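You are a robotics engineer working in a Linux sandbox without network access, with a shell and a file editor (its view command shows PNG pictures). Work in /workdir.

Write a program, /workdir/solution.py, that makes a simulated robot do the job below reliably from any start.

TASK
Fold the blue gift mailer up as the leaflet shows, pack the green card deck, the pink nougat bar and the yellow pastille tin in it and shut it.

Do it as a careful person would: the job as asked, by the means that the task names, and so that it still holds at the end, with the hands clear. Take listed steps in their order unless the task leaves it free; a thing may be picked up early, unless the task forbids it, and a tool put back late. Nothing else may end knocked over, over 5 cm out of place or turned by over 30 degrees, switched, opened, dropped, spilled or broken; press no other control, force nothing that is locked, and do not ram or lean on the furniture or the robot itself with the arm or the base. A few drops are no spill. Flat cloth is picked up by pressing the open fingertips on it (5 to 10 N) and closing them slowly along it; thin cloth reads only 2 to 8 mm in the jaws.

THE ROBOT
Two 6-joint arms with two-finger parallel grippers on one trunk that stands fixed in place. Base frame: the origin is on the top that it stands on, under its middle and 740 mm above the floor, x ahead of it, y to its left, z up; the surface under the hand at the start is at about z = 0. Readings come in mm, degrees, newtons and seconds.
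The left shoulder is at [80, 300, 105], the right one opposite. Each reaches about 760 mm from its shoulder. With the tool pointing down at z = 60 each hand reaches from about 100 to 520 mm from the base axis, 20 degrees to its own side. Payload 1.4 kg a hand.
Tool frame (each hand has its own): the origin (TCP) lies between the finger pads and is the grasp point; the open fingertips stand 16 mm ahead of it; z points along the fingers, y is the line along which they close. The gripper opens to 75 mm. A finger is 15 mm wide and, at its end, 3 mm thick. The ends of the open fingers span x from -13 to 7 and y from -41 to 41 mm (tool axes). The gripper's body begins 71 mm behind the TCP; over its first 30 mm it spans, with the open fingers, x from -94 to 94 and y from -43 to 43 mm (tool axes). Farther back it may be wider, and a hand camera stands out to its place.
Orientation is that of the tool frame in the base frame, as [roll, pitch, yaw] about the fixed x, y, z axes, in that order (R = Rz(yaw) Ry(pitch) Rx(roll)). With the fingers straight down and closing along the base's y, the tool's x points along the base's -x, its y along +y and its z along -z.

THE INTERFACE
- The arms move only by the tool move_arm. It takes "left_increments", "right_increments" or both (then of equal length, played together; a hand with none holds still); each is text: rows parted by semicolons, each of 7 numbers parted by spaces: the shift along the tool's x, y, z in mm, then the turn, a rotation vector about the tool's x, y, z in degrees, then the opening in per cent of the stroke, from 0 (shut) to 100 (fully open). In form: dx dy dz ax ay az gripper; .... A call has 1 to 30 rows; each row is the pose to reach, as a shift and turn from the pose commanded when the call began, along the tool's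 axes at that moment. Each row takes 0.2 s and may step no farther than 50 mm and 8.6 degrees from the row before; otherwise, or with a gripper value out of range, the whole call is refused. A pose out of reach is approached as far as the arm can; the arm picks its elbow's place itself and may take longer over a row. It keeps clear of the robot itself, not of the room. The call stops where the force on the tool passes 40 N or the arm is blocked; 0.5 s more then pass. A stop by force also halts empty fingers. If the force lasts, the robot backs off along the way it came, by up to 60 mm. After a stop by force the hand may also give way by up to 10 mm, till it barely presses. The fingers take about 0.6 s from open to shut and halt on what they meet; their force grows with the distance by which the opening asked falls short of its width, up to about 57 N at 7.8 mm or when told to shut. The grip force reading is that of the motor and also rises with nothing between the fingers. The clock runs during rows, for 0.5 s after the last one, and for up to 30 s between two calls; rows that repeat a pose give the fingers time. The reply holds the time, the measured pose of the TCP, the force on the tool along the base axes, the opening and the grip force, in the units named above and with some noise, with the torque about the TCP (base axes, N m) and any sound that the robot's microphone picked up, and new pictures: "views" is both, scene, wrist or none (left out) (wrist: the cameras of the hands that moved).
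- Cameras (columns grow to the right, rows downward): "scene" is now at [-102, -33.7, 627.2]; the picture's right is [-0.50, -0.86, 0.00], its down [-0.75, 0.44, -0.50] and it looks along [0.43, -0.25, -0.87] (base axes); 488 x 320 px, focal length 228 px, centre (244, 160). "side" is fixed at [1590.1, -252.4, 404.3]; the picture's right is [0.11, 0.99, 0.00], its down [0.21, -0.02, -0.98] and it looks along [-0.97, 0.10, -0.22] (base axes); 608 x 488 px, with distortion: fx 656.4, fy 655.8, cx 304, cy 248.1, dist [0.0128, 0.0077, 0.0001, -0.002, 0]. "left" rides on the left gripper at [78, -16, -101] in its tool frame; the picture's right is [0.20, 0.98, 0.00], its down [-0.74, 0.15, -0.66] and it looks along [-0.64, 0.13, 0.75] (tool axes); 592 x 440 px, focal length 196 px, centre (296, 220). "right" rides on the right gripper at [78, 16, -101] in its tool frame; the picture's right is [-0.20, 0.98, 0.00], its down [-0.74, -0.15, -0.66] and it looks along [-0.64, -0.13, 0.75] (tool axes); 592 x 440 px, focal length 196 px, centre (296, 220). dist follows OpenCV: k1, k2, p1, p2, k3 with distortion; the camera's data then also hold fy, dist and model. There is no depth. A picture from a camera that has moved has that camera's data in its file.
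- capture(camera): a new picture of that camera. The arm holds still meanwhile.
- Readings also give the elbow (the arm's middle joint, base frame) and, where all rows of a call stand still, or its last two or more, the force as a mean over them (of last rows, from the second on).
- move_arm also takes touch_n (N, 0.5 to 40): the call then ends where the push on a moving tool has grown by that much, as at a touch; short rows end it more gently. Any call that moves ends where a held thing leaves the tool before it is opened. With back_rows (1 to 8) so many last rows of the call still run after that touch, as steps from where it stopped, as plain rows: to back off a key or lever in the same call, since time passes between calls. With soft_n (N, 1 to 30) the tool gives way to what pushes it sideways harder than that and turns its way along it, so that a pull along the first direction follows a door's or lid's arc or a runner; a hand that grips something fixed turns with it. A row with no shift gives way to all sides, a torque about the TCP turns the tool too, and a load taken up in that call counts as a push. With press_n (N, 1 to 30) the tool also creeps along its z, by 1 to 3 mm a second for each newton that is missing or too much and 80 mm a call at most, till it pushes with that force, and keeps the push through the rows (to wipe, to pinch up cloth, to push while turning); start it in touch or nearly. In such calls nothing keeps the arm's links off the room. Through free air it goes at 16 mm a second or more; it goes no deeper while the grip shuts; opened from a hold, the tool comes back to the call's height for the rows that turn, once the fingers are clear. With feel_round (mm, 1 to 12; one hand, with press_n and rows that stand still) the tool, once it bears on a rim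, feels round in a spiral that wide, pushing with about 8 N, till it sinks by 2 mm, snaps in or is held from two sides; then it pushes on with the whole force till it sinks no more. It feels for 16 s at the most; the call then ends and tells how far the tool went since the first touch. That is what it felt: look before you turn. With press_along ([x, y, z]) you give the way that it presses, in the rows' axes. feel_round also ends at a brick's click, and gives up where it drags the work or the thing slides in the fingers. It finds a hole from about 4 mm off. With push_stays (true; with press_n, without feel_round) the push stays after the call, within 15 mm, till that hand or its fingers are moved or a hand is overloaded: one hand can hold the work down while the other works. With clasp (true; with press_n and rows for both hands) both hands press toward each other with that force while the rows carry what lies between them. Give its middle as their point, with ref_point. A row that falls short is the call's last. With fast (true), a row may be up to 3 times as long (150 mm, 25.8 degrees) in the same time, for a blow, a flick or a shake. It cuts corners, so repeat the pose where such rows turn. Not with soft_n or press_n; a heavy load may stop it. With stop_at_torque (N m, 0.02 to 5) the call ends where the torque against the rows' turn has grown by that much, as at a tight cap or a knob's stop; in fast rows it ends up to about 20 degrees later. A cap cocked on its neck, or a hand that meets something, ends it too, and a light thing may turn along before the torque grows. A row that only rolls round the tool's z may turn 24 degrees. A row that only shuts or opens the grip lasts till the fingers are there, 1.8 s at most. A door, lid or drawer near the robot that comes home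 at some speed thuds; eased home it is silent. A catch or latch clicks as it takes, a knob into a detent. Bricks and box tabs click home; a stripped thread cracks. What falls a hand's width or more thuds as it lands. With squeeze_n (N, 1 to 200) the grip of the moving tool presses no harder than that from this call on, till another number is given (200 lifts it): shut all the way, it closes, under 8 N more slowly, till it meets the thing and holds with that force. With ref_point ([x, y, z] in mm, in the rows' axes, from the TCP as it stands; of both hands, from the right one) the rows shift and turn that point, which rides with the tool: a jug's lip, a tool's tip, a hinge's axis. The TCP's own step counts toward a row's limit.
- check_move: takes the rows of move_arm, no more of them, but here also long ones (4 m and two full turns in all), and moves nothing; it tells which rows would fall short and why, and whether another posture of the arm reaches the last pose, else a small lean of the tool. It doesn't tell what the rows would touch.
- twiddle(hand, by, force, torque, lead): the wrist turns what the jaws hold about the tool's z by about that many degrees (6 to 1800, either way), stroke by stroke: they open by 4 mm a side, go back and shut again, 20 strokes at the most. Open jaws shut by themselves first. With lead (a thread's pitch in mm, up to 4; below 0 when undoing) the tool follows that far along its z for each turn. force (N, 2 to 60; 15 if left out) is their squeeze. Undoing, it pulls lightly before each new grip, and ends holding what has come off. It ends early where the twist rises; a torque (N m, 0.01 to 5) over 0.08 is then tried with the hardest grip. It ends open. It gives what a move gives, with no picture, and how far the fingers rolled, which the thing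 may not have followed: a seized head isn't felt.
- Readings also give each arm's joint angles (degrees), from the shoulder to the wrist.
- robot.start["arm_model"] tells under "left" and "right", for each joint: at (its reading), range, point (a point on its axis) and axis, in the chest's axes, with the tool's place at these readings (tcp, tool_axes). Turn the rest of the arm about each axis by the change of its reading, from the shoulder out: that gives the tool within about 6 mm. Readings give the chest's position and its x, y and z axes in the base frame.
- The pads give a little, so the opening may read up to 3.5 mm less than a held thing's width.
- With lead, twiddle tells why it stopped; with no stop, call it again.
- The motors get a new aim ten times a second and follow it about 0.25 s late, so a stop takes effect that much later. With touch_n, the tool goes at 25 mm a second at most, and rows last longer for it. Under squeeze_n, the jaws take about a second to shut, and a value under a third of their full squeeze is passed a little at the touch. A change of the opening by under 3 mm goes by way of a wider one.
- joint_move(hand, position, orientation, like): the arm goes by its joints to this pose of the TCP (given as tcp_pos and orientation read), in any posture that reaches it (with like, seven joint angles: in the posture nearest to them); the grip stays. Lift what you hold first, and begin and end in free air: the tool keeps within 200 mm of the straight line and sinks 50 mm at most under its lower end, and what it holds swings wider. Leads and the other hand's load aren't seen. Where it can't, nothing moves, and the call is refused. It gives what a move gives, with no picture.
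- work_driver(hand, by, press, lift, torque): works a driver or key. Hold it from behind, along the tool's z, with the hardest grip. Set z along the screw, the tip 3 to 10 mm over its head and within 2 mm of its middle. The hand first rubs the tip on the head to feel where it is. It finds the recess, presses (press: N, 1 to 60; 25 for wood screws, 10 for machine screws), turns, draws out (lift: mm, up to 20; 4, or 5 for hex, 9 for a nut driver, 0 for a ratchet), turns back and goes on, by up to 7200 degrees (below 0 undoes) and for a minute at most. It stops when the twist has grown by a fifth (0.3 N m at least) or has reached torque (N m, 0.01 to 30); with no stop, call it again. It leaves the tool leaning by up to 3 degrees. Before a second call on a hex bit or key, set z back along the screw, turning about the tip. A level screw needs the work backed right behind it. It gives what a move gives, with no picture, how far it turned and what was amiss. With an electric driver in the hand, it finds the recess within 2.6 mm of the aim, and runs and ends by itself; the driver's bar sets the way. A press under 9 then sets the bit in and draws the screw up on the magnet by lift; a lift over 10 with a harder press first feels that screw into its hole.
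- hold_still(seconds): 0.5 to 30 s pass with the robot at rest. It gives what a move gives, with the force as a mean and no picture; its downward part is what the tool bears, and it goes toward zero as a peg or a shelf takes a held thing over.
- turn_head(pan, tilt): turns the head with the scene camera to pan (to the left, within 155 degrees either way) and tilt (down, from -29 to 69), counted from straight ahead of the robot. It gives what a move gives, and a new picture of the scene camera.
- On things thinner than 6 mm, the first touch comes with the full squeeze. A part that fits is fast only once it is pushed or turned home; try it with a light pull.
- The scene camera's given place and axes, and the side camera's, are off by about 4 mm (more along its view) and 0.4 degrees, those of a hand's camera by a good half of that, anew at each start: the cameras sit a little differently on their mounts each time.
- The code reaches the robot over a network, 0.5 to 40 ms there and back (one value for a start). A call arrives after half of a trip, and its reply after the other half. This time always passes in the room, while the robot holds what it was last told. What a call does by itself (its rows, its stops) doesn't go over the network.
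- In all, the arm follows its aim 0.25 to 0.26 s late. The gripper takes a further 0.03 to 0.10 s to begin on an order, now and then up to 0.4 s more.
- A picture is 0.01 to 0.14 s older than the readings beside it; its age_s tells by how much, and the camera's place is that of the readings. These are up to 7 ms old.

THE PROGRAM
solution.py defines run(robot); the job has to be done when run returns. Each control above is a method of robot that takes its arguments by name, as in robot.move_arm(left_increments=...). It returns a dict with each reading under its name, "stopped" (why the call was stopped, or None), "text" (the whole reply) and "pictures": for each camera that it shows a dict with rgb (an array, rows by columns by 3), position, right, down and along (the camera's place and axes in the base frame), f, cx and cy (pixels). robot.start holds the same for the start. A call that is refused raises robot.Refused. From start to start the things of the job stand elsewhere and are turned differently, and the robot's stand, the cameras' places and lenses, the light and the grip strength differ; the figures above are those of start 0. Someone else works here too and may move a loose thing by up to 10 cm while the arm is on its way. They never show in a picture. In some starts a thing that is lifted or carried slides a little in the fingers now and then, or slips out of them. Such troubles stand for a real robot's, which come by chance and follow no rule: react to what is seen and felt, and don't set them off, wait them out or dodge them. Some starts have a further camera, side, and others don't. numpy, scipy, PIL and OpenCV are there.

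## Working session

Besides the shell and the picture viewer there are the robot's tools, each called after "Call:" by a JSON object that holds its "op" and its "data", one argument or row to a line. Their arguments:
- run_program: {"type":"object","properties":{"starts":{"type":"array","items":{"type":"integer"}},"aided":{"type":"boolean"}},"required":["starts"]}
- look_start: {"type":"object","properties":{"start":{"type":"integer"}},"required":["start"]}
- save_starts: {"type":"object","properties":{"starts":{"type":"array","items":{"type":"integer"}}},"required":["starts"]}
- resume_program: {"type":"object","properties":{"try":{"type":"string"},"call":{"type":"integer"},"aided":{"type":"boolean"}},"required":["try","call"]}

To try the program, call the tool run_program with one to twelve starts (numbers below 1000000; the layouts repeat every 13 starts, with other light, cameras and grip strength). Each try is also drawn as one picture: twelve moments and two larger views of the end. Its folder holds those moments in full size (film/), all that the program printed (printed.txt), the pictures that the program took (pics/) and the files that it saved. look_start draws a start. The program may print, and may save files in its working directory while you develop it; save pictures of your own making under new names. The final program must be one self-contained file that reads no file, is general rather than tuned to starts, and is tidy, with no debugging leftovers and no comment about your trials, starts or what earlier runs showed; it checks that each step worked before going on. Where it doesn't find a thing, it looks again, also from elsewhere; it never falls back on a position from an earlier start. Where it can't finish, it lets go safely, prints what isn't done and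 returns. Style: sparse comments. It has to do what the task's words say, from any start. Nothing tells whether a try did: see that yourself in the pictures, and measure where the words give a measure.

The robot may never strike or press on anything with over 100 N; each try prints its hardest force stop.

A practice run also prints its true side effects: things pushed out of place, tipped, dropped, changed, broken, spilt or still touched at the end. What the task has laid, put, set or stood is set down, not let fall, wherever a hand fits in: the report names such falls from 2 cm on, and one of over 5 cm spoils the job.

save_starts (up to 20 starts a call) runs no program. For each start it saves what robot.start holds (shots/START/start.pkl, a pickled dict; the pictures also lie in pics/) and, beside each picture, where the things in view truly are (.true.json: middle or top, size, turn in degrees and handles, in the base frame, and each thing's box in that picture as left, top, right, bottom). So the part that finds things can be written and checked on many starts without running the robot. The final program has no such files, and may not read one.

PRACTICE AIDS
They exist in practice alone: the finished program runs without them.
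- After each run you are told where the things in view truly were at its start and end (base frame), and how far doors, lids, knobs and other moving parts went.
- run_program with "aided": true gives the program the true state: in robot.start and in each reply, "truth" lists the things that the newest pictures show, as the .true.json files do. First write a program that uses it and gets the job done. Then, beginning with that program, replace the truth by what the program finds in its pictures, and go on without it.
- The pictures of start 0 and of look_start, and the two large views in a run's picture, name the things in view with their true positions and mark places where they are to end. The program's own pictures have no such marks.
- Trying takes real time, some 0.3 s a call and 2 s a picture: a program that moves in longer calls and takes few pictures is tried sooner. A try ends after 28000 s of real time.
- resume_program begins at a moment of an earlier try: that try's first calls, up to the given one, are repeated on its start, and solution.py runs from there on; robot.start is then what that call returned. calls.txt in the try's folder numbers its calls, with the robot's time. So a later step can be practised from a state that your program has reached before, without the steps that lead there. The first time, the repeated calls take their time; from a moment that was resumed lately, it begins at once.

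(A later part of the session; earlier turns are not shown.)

```bash
cd /workdir; wc -l src/*.py; ls; cat mk; cat rs; cat batch; cat sum
```

```text
   231 src/a_geom.py
   440 src/b_see.py
   344 src/c_rig.py
   340 src/d_start.py
   361 src/e_fold.py
   356 src/f_sides.py
   221 src/g_shut.py
   110 src/h_run.py
  2403 total
batch
br
dev
film
mk
o
pics
rs
runs
shots
so
solution.py
src
start0
sum
tmp
#!/usr/bin/env python
"""mk [final | first last [rundir]] [at=call] [x=extra.py] [moves=1]"""
import sys,glob,pickle
a=[x for x in sys.argv[1:] if '=' not in x]; kw=dict(x.split('=') for x in sys.argv[1:] if '=' in x)
s=''.join(open(f).read() for f in sorted(glob.glob('/workdir/src/*.py')))
if a!=['final']:
    s+=(open(kw['x']).read() if 'x' in kw else '')+open('/workdir/dev/trace.py').read()+f"DEV.update(first={a[0]},last={a[1]},moves={kw.get('moves',0)},tries={kw.get('tries',0)})\n"
    if a[2:]:
        d=f'/workdir/runs/{a[2]}'
        if 'at' in kw:
            n=int(kw['at']); st=max((x for x in(pickle.load(open(f,'rb')) for f in glob.glob(d+'/state*.pkl')) if x['n']<=n),key=lambda x:x['n'])
            for r in pickle.load(open(d+'/log.pkl','rb')):
                if r['n']>n: break
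                st['belief']['mean']=r['mean']; st.update(n=r['n'],asked=r['asked'],openings=r.get('openings') or {h:r[h+'_opening'] for h in('left','right')},**r.get('more',{}))
                if r['cov'] is not None: st['belief']['cov']=r['cov'].astype(float)
        else: st=pickle.load(open(f'{d}/state{a[0]}.pkl','rb'))
        s+=f"DEV['state']={pickle.dumps(st)!r}\n"; print('resume at call',st['n'])
open('/workdir/solution.py','w').write(s)
#!/usr/bin/env python
"""replica run: rs seed [first [last]] [k=v sim options] ; film via ./film"""
import sys,os,glob,pickle
os.environ['OMP_NUM_THREADS']=os.environ['OPENBLAS_NUM_THREADS']='1'
sys.path.insert(0,'/workdir/dev'); import sim
sim.cv2.setNumThreads(1)
a=[x for x in sys.argv[1:] if '=' not in x]; kw={k:v if k=='x' else eval(v) for k,v in(x.split('=') for x in sys.argv[1:] if '=' in x)}
seed=int(a[0]); first=int(a[1]) if a[1:] else 0; last=int(a[2]) if a[2:] else 99; d=f'/workdir/tmp/s{seed}'; os.makedirs(d,exist_ok=True)
G={}
for f in sorted(glob.glob('/workdir/src/*.py'))+([kw.pop('x')] if 'x' in kw else [])+['/workdir/dev/trace.py']: exec(compile(open(f).read(),f,'exec'),G)
G['DEV'].update(dir=d,first=first,last=last,moves=kw.pop('moves',0),tries=kw.pop('tries',0))
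if first:
    s=sim.Sim.__new__(sim.Sim); s.__dict__=pickle.load(open(f'{d}/sim{first}.pkl','rb')); s.__dict__.update(kw); s.start=s.reply(); G['DEV']['state']=open(f'{d}/state{first}.pkl','rb').read()
else:
    for f in glob.glob(d+'/*'): os.remove(f)
    s=sim.Sim(seed,**{k:kw.pop(k) for k in('err','mu','mut','jit') if k in kw}); s.__dict__.update(kw)
s.film=[s.d.time,.2]; s.frames=[]; G['run'](s); pickle.dump(s.__dict__,open(d+'/end.pkl','wb'))
#!/bin/bash
# batch "args" seeds... : replica runs, two at a time, from a frozen copy of src
a=$1; shift
printf '%s\n' "$@" | xargs -P2 -I{} sh -c "./rs {} $a >tmp/b{}.log 2>&1"
#!/bin/bash
for s in "$@"; do f=tmp/s$s/out.txt; [ -f $f ] || f=$s/out.txt; echo "$s: $(grep '== done' $f | tail -1 | cut -c9-) $(grep 'FAILED\|ALL DONE' $f | sed "s/\['run:[0-9]*'\] //" | cut -c1-200)"; grep RETRY $f | sed "s/ box \[.*//;s/^ */   /;s/'//g;s/a move ended early: //" | head -${N:-3} | cut -c1-170; done
```

```bash
cd /workdir; cat src/d_start.py
```

```text
# ---------------------------------------------------------------- finding and shifting things

HEAD = (0, 62)
SLIDE_DRAG = 5.0
FLAT = np.vstack([SAMPLES[::3], cuboid(range(-60, 61, 40), range(-100, 281, 40), (PIVOT,))])


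def survey(rig):
    """Draws the arms back and finds the blank, the table, the leaflet and the items."""
    rig.move({hand: [Step(np.r_[rig.asked[hand][0], REST[1:]], STROKE, 200), Step(REST, speed=200)] for hand in HANDS})
    for hand in HANDS:
        rig.anchor(hand)
    view = locate_blank(rig)
    locate_leaflet(rig)
    views, close = [view], []
    for hand in HANDS:
        close += calibrate(rig, hand)
        for pan in (-50 * SIGN[hand], HEAD[0]):
            views += rig.call("turn_head", pan=pan, tilt=HEAD[1])
        rig.travel(hand, REST)
    rig.table = find_table([rig.belief.mount(view) for view in views], rig.belief.panels())
    note_items(rig, [rig.belief.mount(view) for view in close + views])


def locate_blank(rig):
    for pan, tilt in (HEAD, (-35, 55), (35, 55)):
        view, = rig.call("turn_head", pan=pan, tilt=tilt)
        pose, share = find_blank(view)
        rig.belief.expect_box(pose, 10)
        if share > 0.35 and rig.belief.fit([view]) > 0.6:
            if (pan, tilt) != HEAD:
                rig.call("turn_head", pan=HEAD[0], tilt=HEAD[1])
            return view
    raise Trouble("the mailer is not in sight")


def locate_leaflet(rig):
    def find(pan):
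        return find_leaflet(rig.call("turn_head", pan=pan, tilt=HEAD[1])[0], rig.belief.panels())

    for pan in (HEAD[0], -140, 140):
        if (leaflet := find(pan)) is not None and (
                leaflet := find(np.clip(heading(leaflet[:, 3]), -140, 140))) is not None:
            rig.fixtures = [*BODY, (leaflet @ shift(z=-60), LEAFLET_HALF + 60 * Z)]
            break
    rig.call("turn_head", pan=HEAD[0], tilt=HEAD[1])


def span(crease, low, high):
    return [{crease: angle} for angle in range(low, high + 1, 4)]


def check(rig, *cameras, moved=0.0, spans=()):
    """Brings the mailer's place and angles up to date. Each span lists angles that some creases may have."""
    belief, views, fits = rig.belief, rig.look(*cameras), []
    belief.cov[PLACE, PLACE] += np.diag([1, 1, 0.16]) * moved ** 2
    mean, cov = belief.mean.copy(), belief.cov.copy()
    for reach in (0, 30, 120, 280):
        if reach:
            views += [] if any(view.name == "scene" for view in views) else rig.look("scene")
            belief.mean, belief.cov = np.r_[mean[:ANGLES.start], belief.mean[ANGLES]], cov.copy()
            head, = [belief.mount(view) for view in views if view.name == "scene"]
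            belief.expect_box(find_moved(head, belief, reach), 6)
        for guesses in spans:
            views = [belief.mount(view) for view in views] if reach else views
            angles = max(guesses, key=lambda guess: likeness(views, belief.panels(guess), list(guess)[-1]))
            for crease, angle in angles.items():
                belief.expect(crease, angle, 4)
        fits.append((belief.fit(views) - min(reach, 120) / 1000, belief.mean, belief.cov))
        if fits[-1][0] > 0.78:
            break
    share, belief.mean, belief.cov = max(fits, key=lambda fit: fit[0])
    if share < 0.5:
        belief.mean, belief.cov = mean, cov
        raise Trouble("the mailer is not as it should be")
    return views


def gauge(rig, crease, limits, *cameras):
    check(rig, *cameras, moved=2, spans=[span(crease, *limits)])
    return rig.belief.angles[crease]


def calibrate(rig, hand):
    """Learns an arm's errors from pictures of the blank taken in different postures."""
    edges = apply(rig.belief.box, SAMPLES[::10])
    clearance, options, views = rig.room(hand, STROKE, floor=35), [], []
    for x, y, z, azimuth, lean, spin in rig.random.uniform((-200, -200, 70, 0, 0, 0), (200, 200, 130, 360, 40, 360),
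                                                           (2500, 6)):
        pose = tool(edges.mean(0) + [x, y, z], azimuth, lean, spin)
        rays = apply(inv(pose), edges) - [77, 0, -117]
        worth = ((rays @ [-0.64, 0, 0.75] > 0.68 * norm(rays, axis=1)) / norm(rays, axis=1)).sum()
        options.append((worth, pose))
    options = [(worth, solve(hand, pose)[0]) for worth, pose in sorted(options, key=lambda option: -option[0])[:1000]
               if rig.ease(hand, [pose], clearance) > 12]
    for _ in options[:3]:
        taken = [REST] + [view.joints[hand] for view in views]
        rig.travel(hand, max(options, key=lambda o: o[0] ** 2 * min(100, *norm(o[1] - taken, axis=1)))[1])
        views += check(rig, hand, "scene")[:1]
    if views:
        find_fingertips(rig.belief, views)
    return views


def note_items(rig, views):
    for view, name in itertools.product(views, ITEMS):
        pose = None if name in rig.packed else find_item(view, name, rig.table)
        if pose is not None:
            rig.items[name] = pose


def seek(rig, name):
    """Looks for an item with the head, and then with the hands' cameras all round."""
    rig.items.pop(name, None)
    for swing in (REST[0], -60, 10, 45):
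        for hand in HANDS:
            joints = np.r_[swing, REST[1:]]
            if rig.room(hand, STROKE)(joints) > 5:
                rig.travel(hand, joints, STROKE)
        for camera in ("scene", *HANDS):
            note_items(rig, rig.look(camera))
            if name in rig.items:
                return
    raise Trouble(f"the {name} is not in sight")


GRASPS = [turn(azimuth * Z) @ tool((-10, 0, 5), 0, lean, 180) for lean in (0, 15, -15, 30) for azimuth in (0, 180)]
END_GRASPS = [shift(x) @ grasp for grasp in GRASPS for x in (-18, 18)]


def handling_ease(rig, hand, name, pose):
    if solve(hand, pose)[1] < -5:
        return -100
    clearance = rig.room(hand, ITEMS[name][1] + 12, rig.obstacles(skip=[name]), REST, floor=-32, berth=4)
    return rig.ease(hand, [shift(z=height) @ pose for height in (0, 60)], clearance)


def pick(rig, name, grasps=GRASPS, later_ease=lambda hand, grasp: np.inf):
    """Takes an item off the table and returns the hand that has it."""
    def ease(option):
        least = min(12, handling_ease(rig, option[0], name, pose @ grasps[option[1]]))
        return min(least, later_ease(option[0], grasps[option[1]]) if least > -10 else -200) - 6 * misses[option]

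    width, misses = ITEMS[name][1], Counter()
    for spare in (16, 16, 16, 9, 16, 9, 16, 6):
        if name not in rig.items:
            seek(rig, name)
        pose = rig.items[name]
        near = sorted(HANDS, key=lambda hand: norm(pose[:3, 3] - shoulder(hand)))
        _, (hand, index) = rig.best([(hand, index) for index in range(len(grasps)) for hand in near], ease)
        grasp = grasps[index]
        rig.travel(OTHER[hand], REST)
        rig.travel(hand, shift(z=55) @ pose @ grasp, STROKE)
        seen = find_item(rig.look(hand)[0], name, rig.table)
        if seen is None:
            misses[hand, index] += 1
            del rig.items[name]
            continue
        rig.items[name] = seen = seen @ turn(180 * Z * (seen[:, 0] @ pose[:, 0] < 0))
        if norm((seen - pose)[:3, 3]) > 14:
            continue
        misses[hand, index] += 1
        with contextlib.suppress(Trouble):
            rig.go(hand, Step(shift(z=25) @ seen @ grasp, width + spare), Step(seen @ grasp, speed=60, wait=0.2),
                   Step(opening=0, wait=1), Step(shift(z=50) @ seen @ grasp), squeeze_n=30)
        del rig.items[name]
        if holds(rig, hand, name):
            rig.loads[hand], rig.grasps[hand] = name, grasp
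            return hand
        rig.go(hand, Step(opening=width + spare), Step(shift(z=55) @ seen @ grasp))
        note_items(rig, rig.look(hand))
    raise Trouble(f"the {name} could not be picked up")


def holds(rig, hand, name):
    return bool(rig.openings[hand] == 0 and abs(rig.width(hand) - ITEMS[name][1] + 1) < 6)


def set_down(rig, hand, pose, over, gap):
    """Takes a hand's load down to a pose from one over it and lets go there. Returns whether it got there."""
    name = rig.loads[hand]
    try:
        rig.travel(hand, over)
        if holds(rig, hand, name):
            rig.go(hand, Step(shift(z=12) @ pose), Step(shift(z=-1.5) @ pose, speed=30))
    except Trouble:
        if holds(rig, hand, name) and norm((rig.pose(hand) - pose)[:3, 3]) > 20:
            raise
    arrived = holds(rig, hand, name)
    del rig.loads[hand], rig.grasps[hand]
    rig.go(hand, Step(opening=ITEMS[name][1] + gap, wait=0.6), *map(Step, (shift(z=14) @ pose, over) * arrived))
    return arrived


def inside_table(rig, points):
    return sample(rig.table, cells(points))


def fixture_gap(rig, points):
    return min([norm(np.maximum(abs(apply(inv(pose), points)) - half, 0), axis=1).min()
                for pose, half in rig.fixtures[len(BODY):]], default=np.inf)


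def feet_gap(points):
    return norm((points - FEET[:, None])[..., :2], axis=2).min()


def distances(outlines):
    free = np.ones(GRID.shape[:2], np.uint8)
    for outline in outlines:
        cv2.fillConvexPoly(free, cv2.convexHull(np.int32(np.round(cells(outline)))), 0)
    return CELL * ndimage.distance_transform_edt(free)


def parking_places(rig, name, origin, outlines):
    """Free poses for an item outside these outlines, the better ones first."""
    away = distances(outlines + [cuboid((-45, 45), (-45, 45), (0,)) + foot for foot in FEET]
                     + [apply(pose, item_corners(other)) for other, pose in rig.items.items() if other != name])
    rim = cuboid((-0.5, 0, 0.5), (-0.5, 0.5), (0,)) * ITEMS[name]
    spots = GRID[::4, ::4][(away[::4, ::4] > 45) & (rig.table[::4, ::4] > 45)]
    spots = spots[norm((spots - FEET[1:, None]) / [170, 215, 1], axis=2).min(0) > 1]
    spots = spots[np.argsort(norm(spots - origin[:3, 3], axis=1) - 4 * np.minimum(inside_table(rig, spots), 120))]
    places = [planar(x, y, yaw) for x, y, _ in spots for yaw in range(0, 360, 30)]
    places = [place for place in places if sample(away, cells(apply(place, rim)), 99).min() > 25
              and fixture_gap(rig, apply(place, item_corners(name))) > 15]
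    return sorted(places, key=lambda place: inside_table(rig, apply(place, rim)).min() < 30)


def parking_ease(rig, name, places, hand, grasp):
    """The best of these places for a hand with its ease. A hand had better not reach across behind the mast."""
    return rig.best(places, lambda place: handling_ease(rig, hand, name, place @ grasp)
                    - 20 * (place[0, 3] < 80 and SIGN[hand] * place[1, 3] > 0), 16)


def park(rig, hand, places):
    name, grasp = rig.loads[hand], rig.grasps[hand]
    _, place = parking_ease(rig, name, places, hand, grasp)
    if set_down(rig, hand, place @ grasp, shift(z=50) @ place @ grasp, 16):
        rig.items[name] = place


def clear_area(rig, boxes):
    """Sets aside the items that lie in the work areas or where the flat blank would be at any of these poses."""
    outlines = rig.work_areas + [apply(box, panel[3]) for box in boxes for panel in PANELS.values()]
    away = distances(outlines)
    for name in list(ITEMS) * 3:
        if name not in rig.items:
            seek(rig, name)
        if sample(away, cells(apply(rig.items[name], item_corners(name))), 99).min() < 15:
            places = parking_places(rig, name, rig.items[name], outlines)
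            park(rig, pick(rig, name, GRASPS + END_GRASPS, lambda *grip: parking_ease(rig, name, places, *grip)[0]), places)


def rim_points(angles):
    panels = fold(angles)
    return np.vstack([apply(panels[name], SAMPLES[OWNERS == index][::3]) for index, name in enumerate(PANELS)])


def slide_way(rig, goal, ease=lambda boxes: np.inf):
    """Poses on a way for the mailer that keeps it off the leaflet, the robot's feet and the table's edge."""
    start, shape = rig.belief.box, rim_points(rig.belief.angles)

    def way(bow):
        return [shift(*4 * share * (1 - share) * bow) @ blend(start, goal, share) for share in np.linspace(0, 1, 17)]

    def margins(box):
        points = apply(box, shape)
        return [fixture_gap(rig, points), feet_gap(points),
                inside_table(rig, apply(box, [30 * Y]))[0]]

    def cost(bow):
        sweep = np.array([apply(box, FLAT) for box in way(bow)])
        return (norm(bow) + 40 * sum(norm(sweep - pose[:3, 3], axis=2).min() < 70 for pose in rig.items.values())
                + sum(np.maximum(needed - margins(box), 0) @ [5, 3, 3] for box in way(bow)))

    needed = np.min([(20, 80, 90), margins(start), margins(goal)], 0)
    bows = sorted(cuboid(range(-120, 121, 30), range(-120, 121, 30), (0,)), key=cost)[:12]
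    return way(min(bows, key=lambda bow: cost(bow) + 8 * max(0, 8 - ease(way(bow)[2:-1:2]))))


def dabbing(hand, point):
    """A pose that presses a fingertip on a point from straight under the wrist, as far as reach allows."""
    reach = (point - shoulder(hand))[:2]
    return tool(point, heading(reach), np.interp(norm(reach), (170, 260, 450, 620), (0, 12, 12, 35)), 180)


def best_stroke(rig, way):
    """Poses by hand for the longest part of a way along which two fingertips can lead the blank."""
    spots = [(0, 0), (0, -95), (0, 100), (0, 180), (0, 265)]
    spots += [(s * x, y) for x, y in ((130, 0), (210, 0), (112, -88), (112, 88), (110, 185)) for s in (1, -1)]
    tracks = {}
    for hand, spot in itertools.product(HANDS, spots):
        clearance = rig.room(hand, 0, rig.fixtures, REST, floor=-20)
        tracks[hand, spot] = list(itertools.takewhile(
            lambda pose: (inside_table(rig, pose[None, :3, 3])[0] > 25
                          and rig.ease(hand, [pose, shift(z=40) @ pose], clearance) > 8),
            [dabbing(hand, apply(box, [*spot, CARD])) for box in way]))

    def stroke(pair):
        def apart(poses):
            clearance = rig.room("left", 0, [], rig.belief.aim("right", poses[1])[0], floor=-50)
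            return clearance(rig.belief.aim("left", poses[0])[0]) > 35
        return list(itertools.takewhile(apart, zip(*[tracks[key] for key in zip(HANDS, pair)])))

    pairs = sorted(itertools.permutations(spots, 2), key=lambda pair: -norm(np.subtract(*pair)))
    _, pair = rig.best([pair for pair in pairs if norm(np.subtract(*pair)) > 200], lambda p: len(stroke(p)), len(way))
    return dict(zip(HANDS, zip(*stroke(pair))))


def slide(rig, goal, ease):
    """Slides the flat blank with a fingertip of each hand until the work is about as easy as at the goal."""
    for stroke in range(8):
        if way_length(rig.belief.box, goal) < 25 and ease(rig.belief.box) > min(14, ease(goal)) - 2 - stroke:
            return
        way = slide_way(rig, goal)
        clear_area(rig, way)
        tracks, plans = best_stroke(rig, way), {}
        if len(tracks.get("left", ())) < 2:
            break
        for hand in HANDS:
            if rig.ease(OTHER[hand], tracks[OTHER[hand]][:1], rig.room(OTHER[hand], 0, [], floor=-50)) < 30:
                rig.travel(hand, REST)
        for hand in HANDS:
            rig.travel(hand, shift(z=35) @ tracks[hand][0], 0)
        check(rig, *HANDS, moved=1)
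        if norm((rig.belief.box - way[0])[:3, 3]) > 10:
            continue
        for hand, poses in tracks.items():
            rig.press(hand, poses[0], CARD, 7)
            pulls = [SLIDE_DRAG * (b - a)[:3, 3] / (norm((b - a)[:3, 3]) + 0.01) for a, b in zip(poses, poses[1:])]
            plans[hand] = [Step(rig.pushing(hand, pose, pull - 8 * Z), speed=70) for pose, pull in zip(poses[1:], pulls)]
        with contextlib.suppress(Trouble):
            rig.move(plans)
        last = sum(norm(poses - rig.pose(hand), axis=(1, 2)) for hand, poses in tracks.items()).argmin()
        rig.belief.expect_box(way[last], 12)
        rig.move({hand: [Step(poses[last]), Step(shift(z=40) @ poses[last])] for hand, poses in tracks.items()})
        check(rig, "scene", *HANDS)
    raise Trouble("the blank could not be slid to where both hands reach it")
```

```bash
cd /workdir; cat src/c_rig.py
```

```text
# ---------------------------------------------------------------- moving

# A goal is a pose, reached on a straight line, or six joint angles, or None to stay.
Step = namedtuple("Step", "goal opening speed wait", defaults=(None, None, 100, 0))
ROW = 0.2
PICTURE_AGE = 0.15
STIFFNESS = 1000 * np.array([300, 400, 440, 17, 14, 12])
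REST = np.array([-25.0, -20, 112, 72, 90, 0])


def tool(tip, azimuth, lean=0.0, spin=0.0):
    """A hand whose fingers lean from straight down towards the azimuth. With no spin its camera is on top."""
    return shift(*tip) @ turn(azimuth * Z) @ turn(-lean * Y) @ turn(180 * X) @ turn(spin * Z)


def mirrored(hand, pose):
    """The left hand's counterpart of a right hand's pose in the mailer's frame."""
    return pose if hand == "right" else np.diag([-1, 1, 1, 1]) @ pose @ np.diag([1, -1, 1, 1])


FINGER_BALLS = np.array([[0, 1, -4, 4], [-4, 2, -16, 8], [-3, 3, -31, 8], [-20, 3, -31, 8], [-5, 6, -49, 11],
                         [-22, 6, -49, 11], [-39, 6, -51, 11], [-7, 10, -69, 14], [-32, 10, -69, 14],
                         [-57, 10, -70, 14], [-81, 10, -79, 14]], float)
PALM_BALLS = np.array([[x, y, -95, 20] for x in (-79, -56, -32, -9) for y in (-26, 0, 26)]
                      + [[-45, 0, z, 35] for z in (-130, -158, -186)] + [[20, 0, -132, 15], [45, 0, -132, 15]], float)


def arm_balls(hand, q, tip, opening):
    """Spheres that fill a hand and its arm; those of the fingers come first."""
    finger = FINGER_BALLS + [0, opening / 2, 0, 0]
    balls = np.vstack([finger, finger * [1, -1, 1, 1], PALM_BALLS, [83, 16 * SIGN[hand], -127, 28]])
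    chain = links(hand, q)
    arm = [apply(chain[3], [(0, 0, -WRIST), (20, 0, -35), (48, 0, 0)]),
           apply(chain[1], [(-60, 0, z) for z in range(0, 250, 50)]),
           apply(chain[0], [(0, 0, z) for z in range(0, 270, 53)])]
    return np.vstack([np.c_[apply(tip, balls[:, :3]), balls[:, 3]], np.c_[np.vstack(arm), np.full(14, 38)]])


def slab(pose, corners):
    low, high = corners.min(0), corners.max(0)
    return pose @ shift(*(low + high) / 2), (high - low) / 2


def strips(name):
    """Slabs that together cover a panel; a wing's slanted edge takes several."""
    edge = SAMPLES[OWNERS == list(PANELS).index(name)]
    bounds = np.linspace(edge[:, 0].min(), edge[:, 0].max(), 6 if "wing" in name else 2)
    return [slab(np.eye(4), edge[(edge[:, 0] > a - 2) & (edge[:, 0] < b + 2)]) for a, b in zip(bounds, bounds[1:])]


STRIPS = [(name, *strip) for name in PANELS for strip in strips(name)]
FEET = np.array([[0, 0, 0], *[shoulder(hand) * [1, 1, 0] for hand in HANDS]])
FOOT_PLATE = np.array([36, 100, 20])
BODY = [slab(shift(30) @ turn(-19.5 * Y), cuboid((-15, 15), (-15, 15), (0, 640))),
        slab(np.eye(4), cuboid((-42, 42), (-42, 42), (0, 50))),
        *[slab(shift(*foot), cuboid((-42, 42), (-42, 42), (0, 140))) for foot in FEET[1:]]]


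class Rig:
    """The robot with what it believes about itself and the things round it."""

    def __init__(self, robot):
        self.robot, self.reply, self.belief = robot, dict(robot.start), Belief()
        self.asked = {hand: self.joints(hand) for hand in HANDS}
        self.openings = {hand: self.width(hand) for hand in HANDS}
        self.adrift = set(HANDS)
        self.fixtures = list(BODY)
        self.items, self.loads, self.grasps, self.packed = {}, {}, {}, []
        self.table, self.work_areas, self.clicks, self.caution = None, [], 0, 0
        self.random = np.random.default_rng(0)

    def joints(self, hand):
        return np.delete(self.reply[hand + "_joint angles"], 2)

    def width(self, hand):
        return self.reply[hand + "_opening"]

    def force(self, hand):
        return np.array(self.reply[hand + "_contact_force"])

    def pose(self, hand):
        return self.belief.hand(hand, self.joints(hand))

    def goal(self, hand):
        return self.belief.hand(hand, self.asked[hand])

    def call(self, control, **arguments):
        """Uses one of the robot's controls and returns the views that come with the reply."""
        reply = getattr(self.robot, control)(**arguments)
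        self.reply = {**{key: self.reply[key] for key in self.robot.start}, **reply}
        self.clicks += str(reply.get("heard")).count("click")
        state = [{hand: read(hand) for hand in HANDS} for read in (self.joints, self.width)]
        return [self.belief.mount(View(name, picture, *state, self.loads))
                for name, picture in (reply.get("pictures") or {}).items() if name in PART]

    def look(self, *cameras):
        time.sleep(PICTURE_AGE)
        return [view for camera in cameras for view in self.call("capture", camera=camera)]

    def rows(self, plans):
        """Joint angles and openings, row by row; the hands take their n-th steps together."""
        rows = {hand: [(self.asked[hand], self.openings[hand])] for hand in plans}
        for steps in itertools.zip_longest(*plans.values(), fillvalue=Step()):
            courses, count = [], 1
            for hand, step in zip(plans, steps):
                course = self.course(hand, rows[hand][-1][0], step.goal)
                marks = [links(hand, course(share))[4] for share in np.linspace(0, 1, 7)]
                for a, b in zip(marks, marks[1:]):
                    way = max(norm((b - a)[:3, 3]), min(5.8, step.speed / 20) * norm(turn_of(inv(a) @ b)))
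                    count = max(count, int(np.ceil(6 * way / (step.speed * ROW))))
                courses.append(course)
            for hand, step, course in zip(plans, steps, courses):
                opening = rows[hand][-1][1]
                change = 0 if step.opening is None else step.opening - opening
                levels = max(1, abs(change) // 3.2)
                rows[hand] += [(course(i / count), opening + change * np.ceil(levels * i / count) / levels)
                               for i in range(1, count + 1)]
                rows[hand] += rows[hand][-1:] * round(max(s.wait for s in steps) / ROW)
        return rows

    def reach(self, hand, goal, gap=body_gap):
        """Joint angles for a goal. Where the arm would be cramped, the hand leans a little about its tip."""
        def slacks(lean):
            q, margin = solve(hand, asked @ turn(lean))
            return np.array([2 * margin - 2, gap(q) - self.caution, min(99, self.wrist_gap(hand, q) - 4)])

        if goal.ndim == 1:
            return goal
        asked, lean = self.belief.reading(hand, goal), np.zeros(3)
        for _ in range(8):
            if (now := slacks(lean)).min() > -0.2:
                break
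            slopes = np.array([slacks(lean + 0.1 * axis) - now for axis in (X, Y, Z)]).T[now < 0.5] / 0.1
            lean -= np.linalg.solve(slopes.T @ slopes + 0.1 * np.eye(3), slopes.T @ np.minimum(now[now < 0.5], 0))
            lean *= min(1, 9 / (norm(lean) + 1e-9))
        q, margin = solve(hand, asked @ turn(lean))
        if margin < 0:
            raise Trouble(f"the {hand} hand cannot reach its place")
        return q

    def body_room(self, q):
        return 2 * (body_gap(q) - self.caution) + 4

    def wrist_gap(self, hand, q):
        return fixture_gap(self, apply(links(hand, q)[3], [(-55, 0, 10)])) - 48

    def course(self, hand, q, goal):
        if goal is None or goal.ndim == 1:
            return lambda share: q if goal is None else q + share * (goal - q)
        start = self.belief.hand(hand, q)
        return lambda share: self.reach(hand, blend(start, goal, share))

    def increments(self, hand, rows):
        back, lines = inv(links(hand, self.asked[hand])[4] @ TIP_TO_TCP), []
        for q, opening in rows:
            change = back @ links(hand, q)[4] @ TIP_TO_TCP
            row = *change[:3, 3], *turn_of(change), np.clip(100 * opening / STROKE, 0, 100)
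            lines.append(" ".join(f"{value:.3f}" for value in row))
        return "; ".join(lines)

    def move(self, plans, **options):
        """Plays lists of steps by hand. Rows that fall short are asked again with a slight lean."""
        rows, shorts = self.rows(plans), 0
        while (count := min(31, *map(len, rows.values())) - 1) > 0:
            texts = {hand + "_increments": self.increments(hand, rows[hand][1:count + 1]) for hand in plans}
            for hand in plans:
                self.asked[hand], self.openings[hand] = rows[hand][count]
            self.call("move_arm", **texts, **options)
            short = {key.split()[0]: int(re.search(r"\d+", text)[0])
                     for key, text in self.reply.items() if "out of reach" in key}
            for hand in plans:
                rows[hand] = rows[hand][min([count, *short.values()]):]
                self.asked[hand], self.openings[hand] = rows[hand][0]
            for hand in HANDS if self.reply["stopped"] else short:
                self.asked[hand] = self.joints(hand) - self.give(
                    hand, self.joints(hand), self.force(hand), self.reply[hand + "_wrist_torque"], TIP_TO_TCP)
                self.adrift.add(hand)
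            shorts += len(short)
            if self.reply["stopped"]:
                raise Trouble(f"a move ended early: {self.reply['stopped']}")
            for hand in short:
                if shorts > 9:
                    self.caution = min(8, self.caution + 3)
                    raise Trouble(f"the {hand} hand fell short of its place")
                rows[hand] = self.roomier(hand, rows[hand], min(18, 4 * shorts), len(plans) == 1)
            for hand in plans if short else ():
                q, opening = rows[hand][0]
                leaning = q + self.random.normal(0, [0, 0, 0, 0.1, 0.1, 0.3])
                rows[hand][:1] = [(via, opening) for via in np.linspace(self.asked[hand], leaning, 4)]

    def roomier(self, hand, rows, berth, other_is_still):
        """These rows with the hand leaning away from the robot itself where they come within the berth of it."""
        def gap(q):
            return min(body_gap(q), self.guard_gap(hand, q) if other_is_still else np.inf) - berth
        return [(self.reach(hand, self.belief.hand(hand, q), gap), opening) for q, opening in rows]

    def guard_gap(self, hand, q):
        other = OTHER[hand]
        return balls_gap(guard_balls(hand, q, self.width(hand))[5:],
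                         guard_balls(other, self.asked[other], self.width(other)))

    def go(self, hand, *steps, **options):
        self.move({hand: steps}, **options)

    def anchor(self, hand):
        """Makes the robot's commanded pose known again after a stop."""
        if hand in self.adrift:
            tcp = links(hand, self.asked[hand])[4] @ TIP_TO_TCP
            angles = Rotation.from_matrix(tcp[:3, :3]).as_euler("xyz", degrees=True)
            with contextlib.suppress(self.robot.Refused):
                self.call("joint_move", hand=hand, position=tcp[:3, 3].tolist(), orientation=angles.tolist())
                self.adrift.remove(hand)

    def obstacles(self, panels=None, skip=()):
        panels = self.belief.panels() if panels is None else panels
        return (self.fixtures + [(panels[name] @ pose, half) for name, pose, half in STRIPS if name not in skip]
                + [slab(pose, item_corners(name)) for name, pose in self.items.items() if name not in skip])

    def room(self, hand, opening, obstacles=None, other_q=None, floor=0.0, berth=1.0):
        """A function that tells how clear of everything an arm is at given joint angles."""
        other = OTHER[hand]
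        other_q, their_opening = (self.asked[other], self.openings[other]) if other_q is None else (other_q, 0)
        theirs = arm_balls(other, other_q, self.belief.hand(other, other_q), their_opening)
        guard = guard_balls(other, other_q, their_opening)
        slabs = [(shift(z=floor - 500), [2000, 2000, 500])] + (self.obstacles() if obstacles is None else obstacles)
        backs, halves = inv([pose for pose, _ in slabs]), np.array([half for _, half in slabs])

        def clearance(q):
            tip = self.belief.hand(hand, q)
            balls = arm_balls(hand, q, tip, opening)[:-6]
            if hand in self.loads:
                load = cuboid((-0.4, 0, 0.4), (-0.35, 0.35), (0,)) * ITEMS[self.loads[hand]]
                balls = np.vstack([balls, np.c_[apply(tip, load), np.full(len(load), 16)]])
            local = balls[:, :3] @ backs[:, :3, :3].transpose(0, 2, 1) + backs[:, None, :3, 3]
            things = norm(np.maximum(abs(local) - halves[:, None], 0), axis=2) - balls[:, 3]
            pads = apply(tip, cuboid((-8,), (-opening / 2, opening / 2), (-16,))) - shoulder(hand) * [1, 1, 0]
            plate = norm(np.maximum(abs(pads) - FOOT_PLATE, 0), axis=1).min() - 42
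            outreach = (links(hand, np.r_[0, q[1:]])[3][:3, 3] - shoulder(hand))[0]
            return min(things.min(), balls_gap(balls, theirs) / berth, self.body_room(q), plate, outreach - 50,
                       balls_gap(guard_balls(hand, q, opening)[5:], guard) - 6 - self.caution, self.wrist_gap(hand, q))
        return clearance

    def route(self, hand, end, clearance):
        """Joint angles to pass through on a clear way to the end."""
        start, berth = self.asked[hand], 14
        needs = [(q, clearance(q) - 3) for q in (start, end)]

        def free(q):
            ways = [(need, abs(q - near).max()) for near, need in needs]
            return clearance(q) > min(berth, *(max(need + way / 4, min(0, need + way)) for need, way in ways))

        def open_way(a, b):
            shares = np.linspace(0, 1, 3 + int((abs(b - a) * [2, 2, 2, 1.3, 1, 0.7]).max() / 4))[1:-1]
            return all(free(a + share * (b - a)) for share in self.random.permutation(shares))

        if open_way(start, end):
            return [end]
        trees = [[[start]], [[end]]]
        for attempt in range(1500):
            berth = min(berth, 20 - attempt / 75)
            spread = min(1.5, 0.3 + attempt / 100) * np.array([20, 18, 18, 22, 22, 25])
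            via = start + self.random.uniform() * (end - start) + self.random.normal([0, -0.7, 0, 0, 0, 0]) * spread
            via = np.clip(via, np.maximum(LOW + 4, [-70, -30, 40, -90, 0, -120]), HIGH - 4)
            if not free(via):
                continue
            joined = [next((way + [via] for way in sorted(tree, key=lambda w: norm(w[-1] - via) + 30 * len(w))[:3]
                            if open_way(way[-1], via)), None) for tree in trees]
            if all(joined):
                return joined[0][1:] + joined[1][-2::-1]
            for tree, way in zip(trees, joined):
                tree += [way] if way else []
        raise Trouble(f"the {hand} hand finds no clear way")

    def travel(self, hand, goal, opening=None):
        """Goes through free air to a pose or to joint angles."""
        end, opening = self.reach(hand, goal), self.openings[hand] if opening is None else opening
        if abs(end - self.asked[hand]).max() < 0.01 and opening == self.openings[hand]:
            return
        way = self.route(hand, end, self.room(hand, self.width(hand) if hand in self.loads else opening, berth=3))
        self.go(hand, Step(opening=opening), *[Step(q, speed=220) for q in way])
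        self.anchor(hand)

    def rest(self):
        first, second = sorted(HANDS, key=lambda hand: (self.room(hand, STROKE, [])(REST) < 10, self.asked[hand][1]))
        with contextlib.suppress(Trouble):
            self.travel(first, REST)
        self.travel(second, REST)
        self.travel(first, REST)

    def ease(self, hand, poses, clearance=None):
        """The least of the joint margins and clearances at these poses."""
        least = np.inf
        for pose in poses:
            q, margin = self.belief.aim(hand, pose)
            least = min(least, 2 * margin, clearance(q) if clearance and margin > 0 else self.body_room(q))
            if least < -10:
                break
        return least

    def best(self, options, score, enough=10):
        """The first option that scores enough, or else the one that scores most."""
        scored = []
        for option in options:
            scored.append((score(option), option))
            if scored[-1][0] >= enough:
                break
        if not scored:
            raise Trouble("there is no room to work")
        return max(scored, key=lambda pair: pair[0])

    @staticmethod
    def give(hand, q, force, torque=(0, 0, 0), point=np.eye(4)):
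        """How far the soft joints give under a force and a torque at a point of the hand."""
        here, *nudged = [links(hand, q + d)[4] @ point for d in 0.01 * np.eye(7, 6, -1)]
        work = [np.degrees((pose - here)[:3, 3] @ force) + 1000 * turn_of(pose @ inv(here)) @ torque for pose in nudged]
        return np.degrees(work) / 0.01 / STIFFNESS

    def pushing(self, hand, pose, force):
        """The pose to ask of the soft arm so that it stays at a pose while it exerts a force."""
        q = self.belief.aim(hand, pose)[0]
        return self.belief.hand(hand, q + self.give(hand, q, force))

    def touch(self, hand, pose, level):
        """Lowers the fingertips from just above a pose onto a surface at a known level. Returns the pose on it."""
        idle, tips = self.force(hand)[2], cuboid((-5, 5), np.array([-1, 1]) * (self.width(hand) / 2 + 1.5), (0,))
        pose = shift(z=level - apply(pose, tips)[:, 2].min()) @ pose
        for depth in range(0, 21, 3):
            self.go(hand, Step(self.pushing(hand, shift(z=-depth) @ pose, -8 * Z), speed=40))
            if self.force(hand)[2] - idle > 5 and (self.pose(hand) - self.goal(hand))[2, 3] > 2:
                break
        else:
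            raise Trouble(f"the {hand} hand feels nothing under it")
        q, sunk = self.joints(hand), level - (1.8 if self.width(hand) > 5 else 0.5)
        self.belief.learn(hand, lambda e: apply(self.belief.hand(hand, q, e), tips)[:, 2].min() - sunk, 0.4)
        return pose

    def press(self, hand, pose, level, force):
        """Pushes straight down on a surface with about that force."""
        pose = self.touch(hand, pose, level)
        self.go(hand, Step(self.pushing(hand, pose, -force * Z), speed=40))
        if force > 15:
            self.go(hand, Step(self.pushing(hand, pose, self.force(hand) * [0.8, 0.8, 0] - force * Z), speed=40))
```

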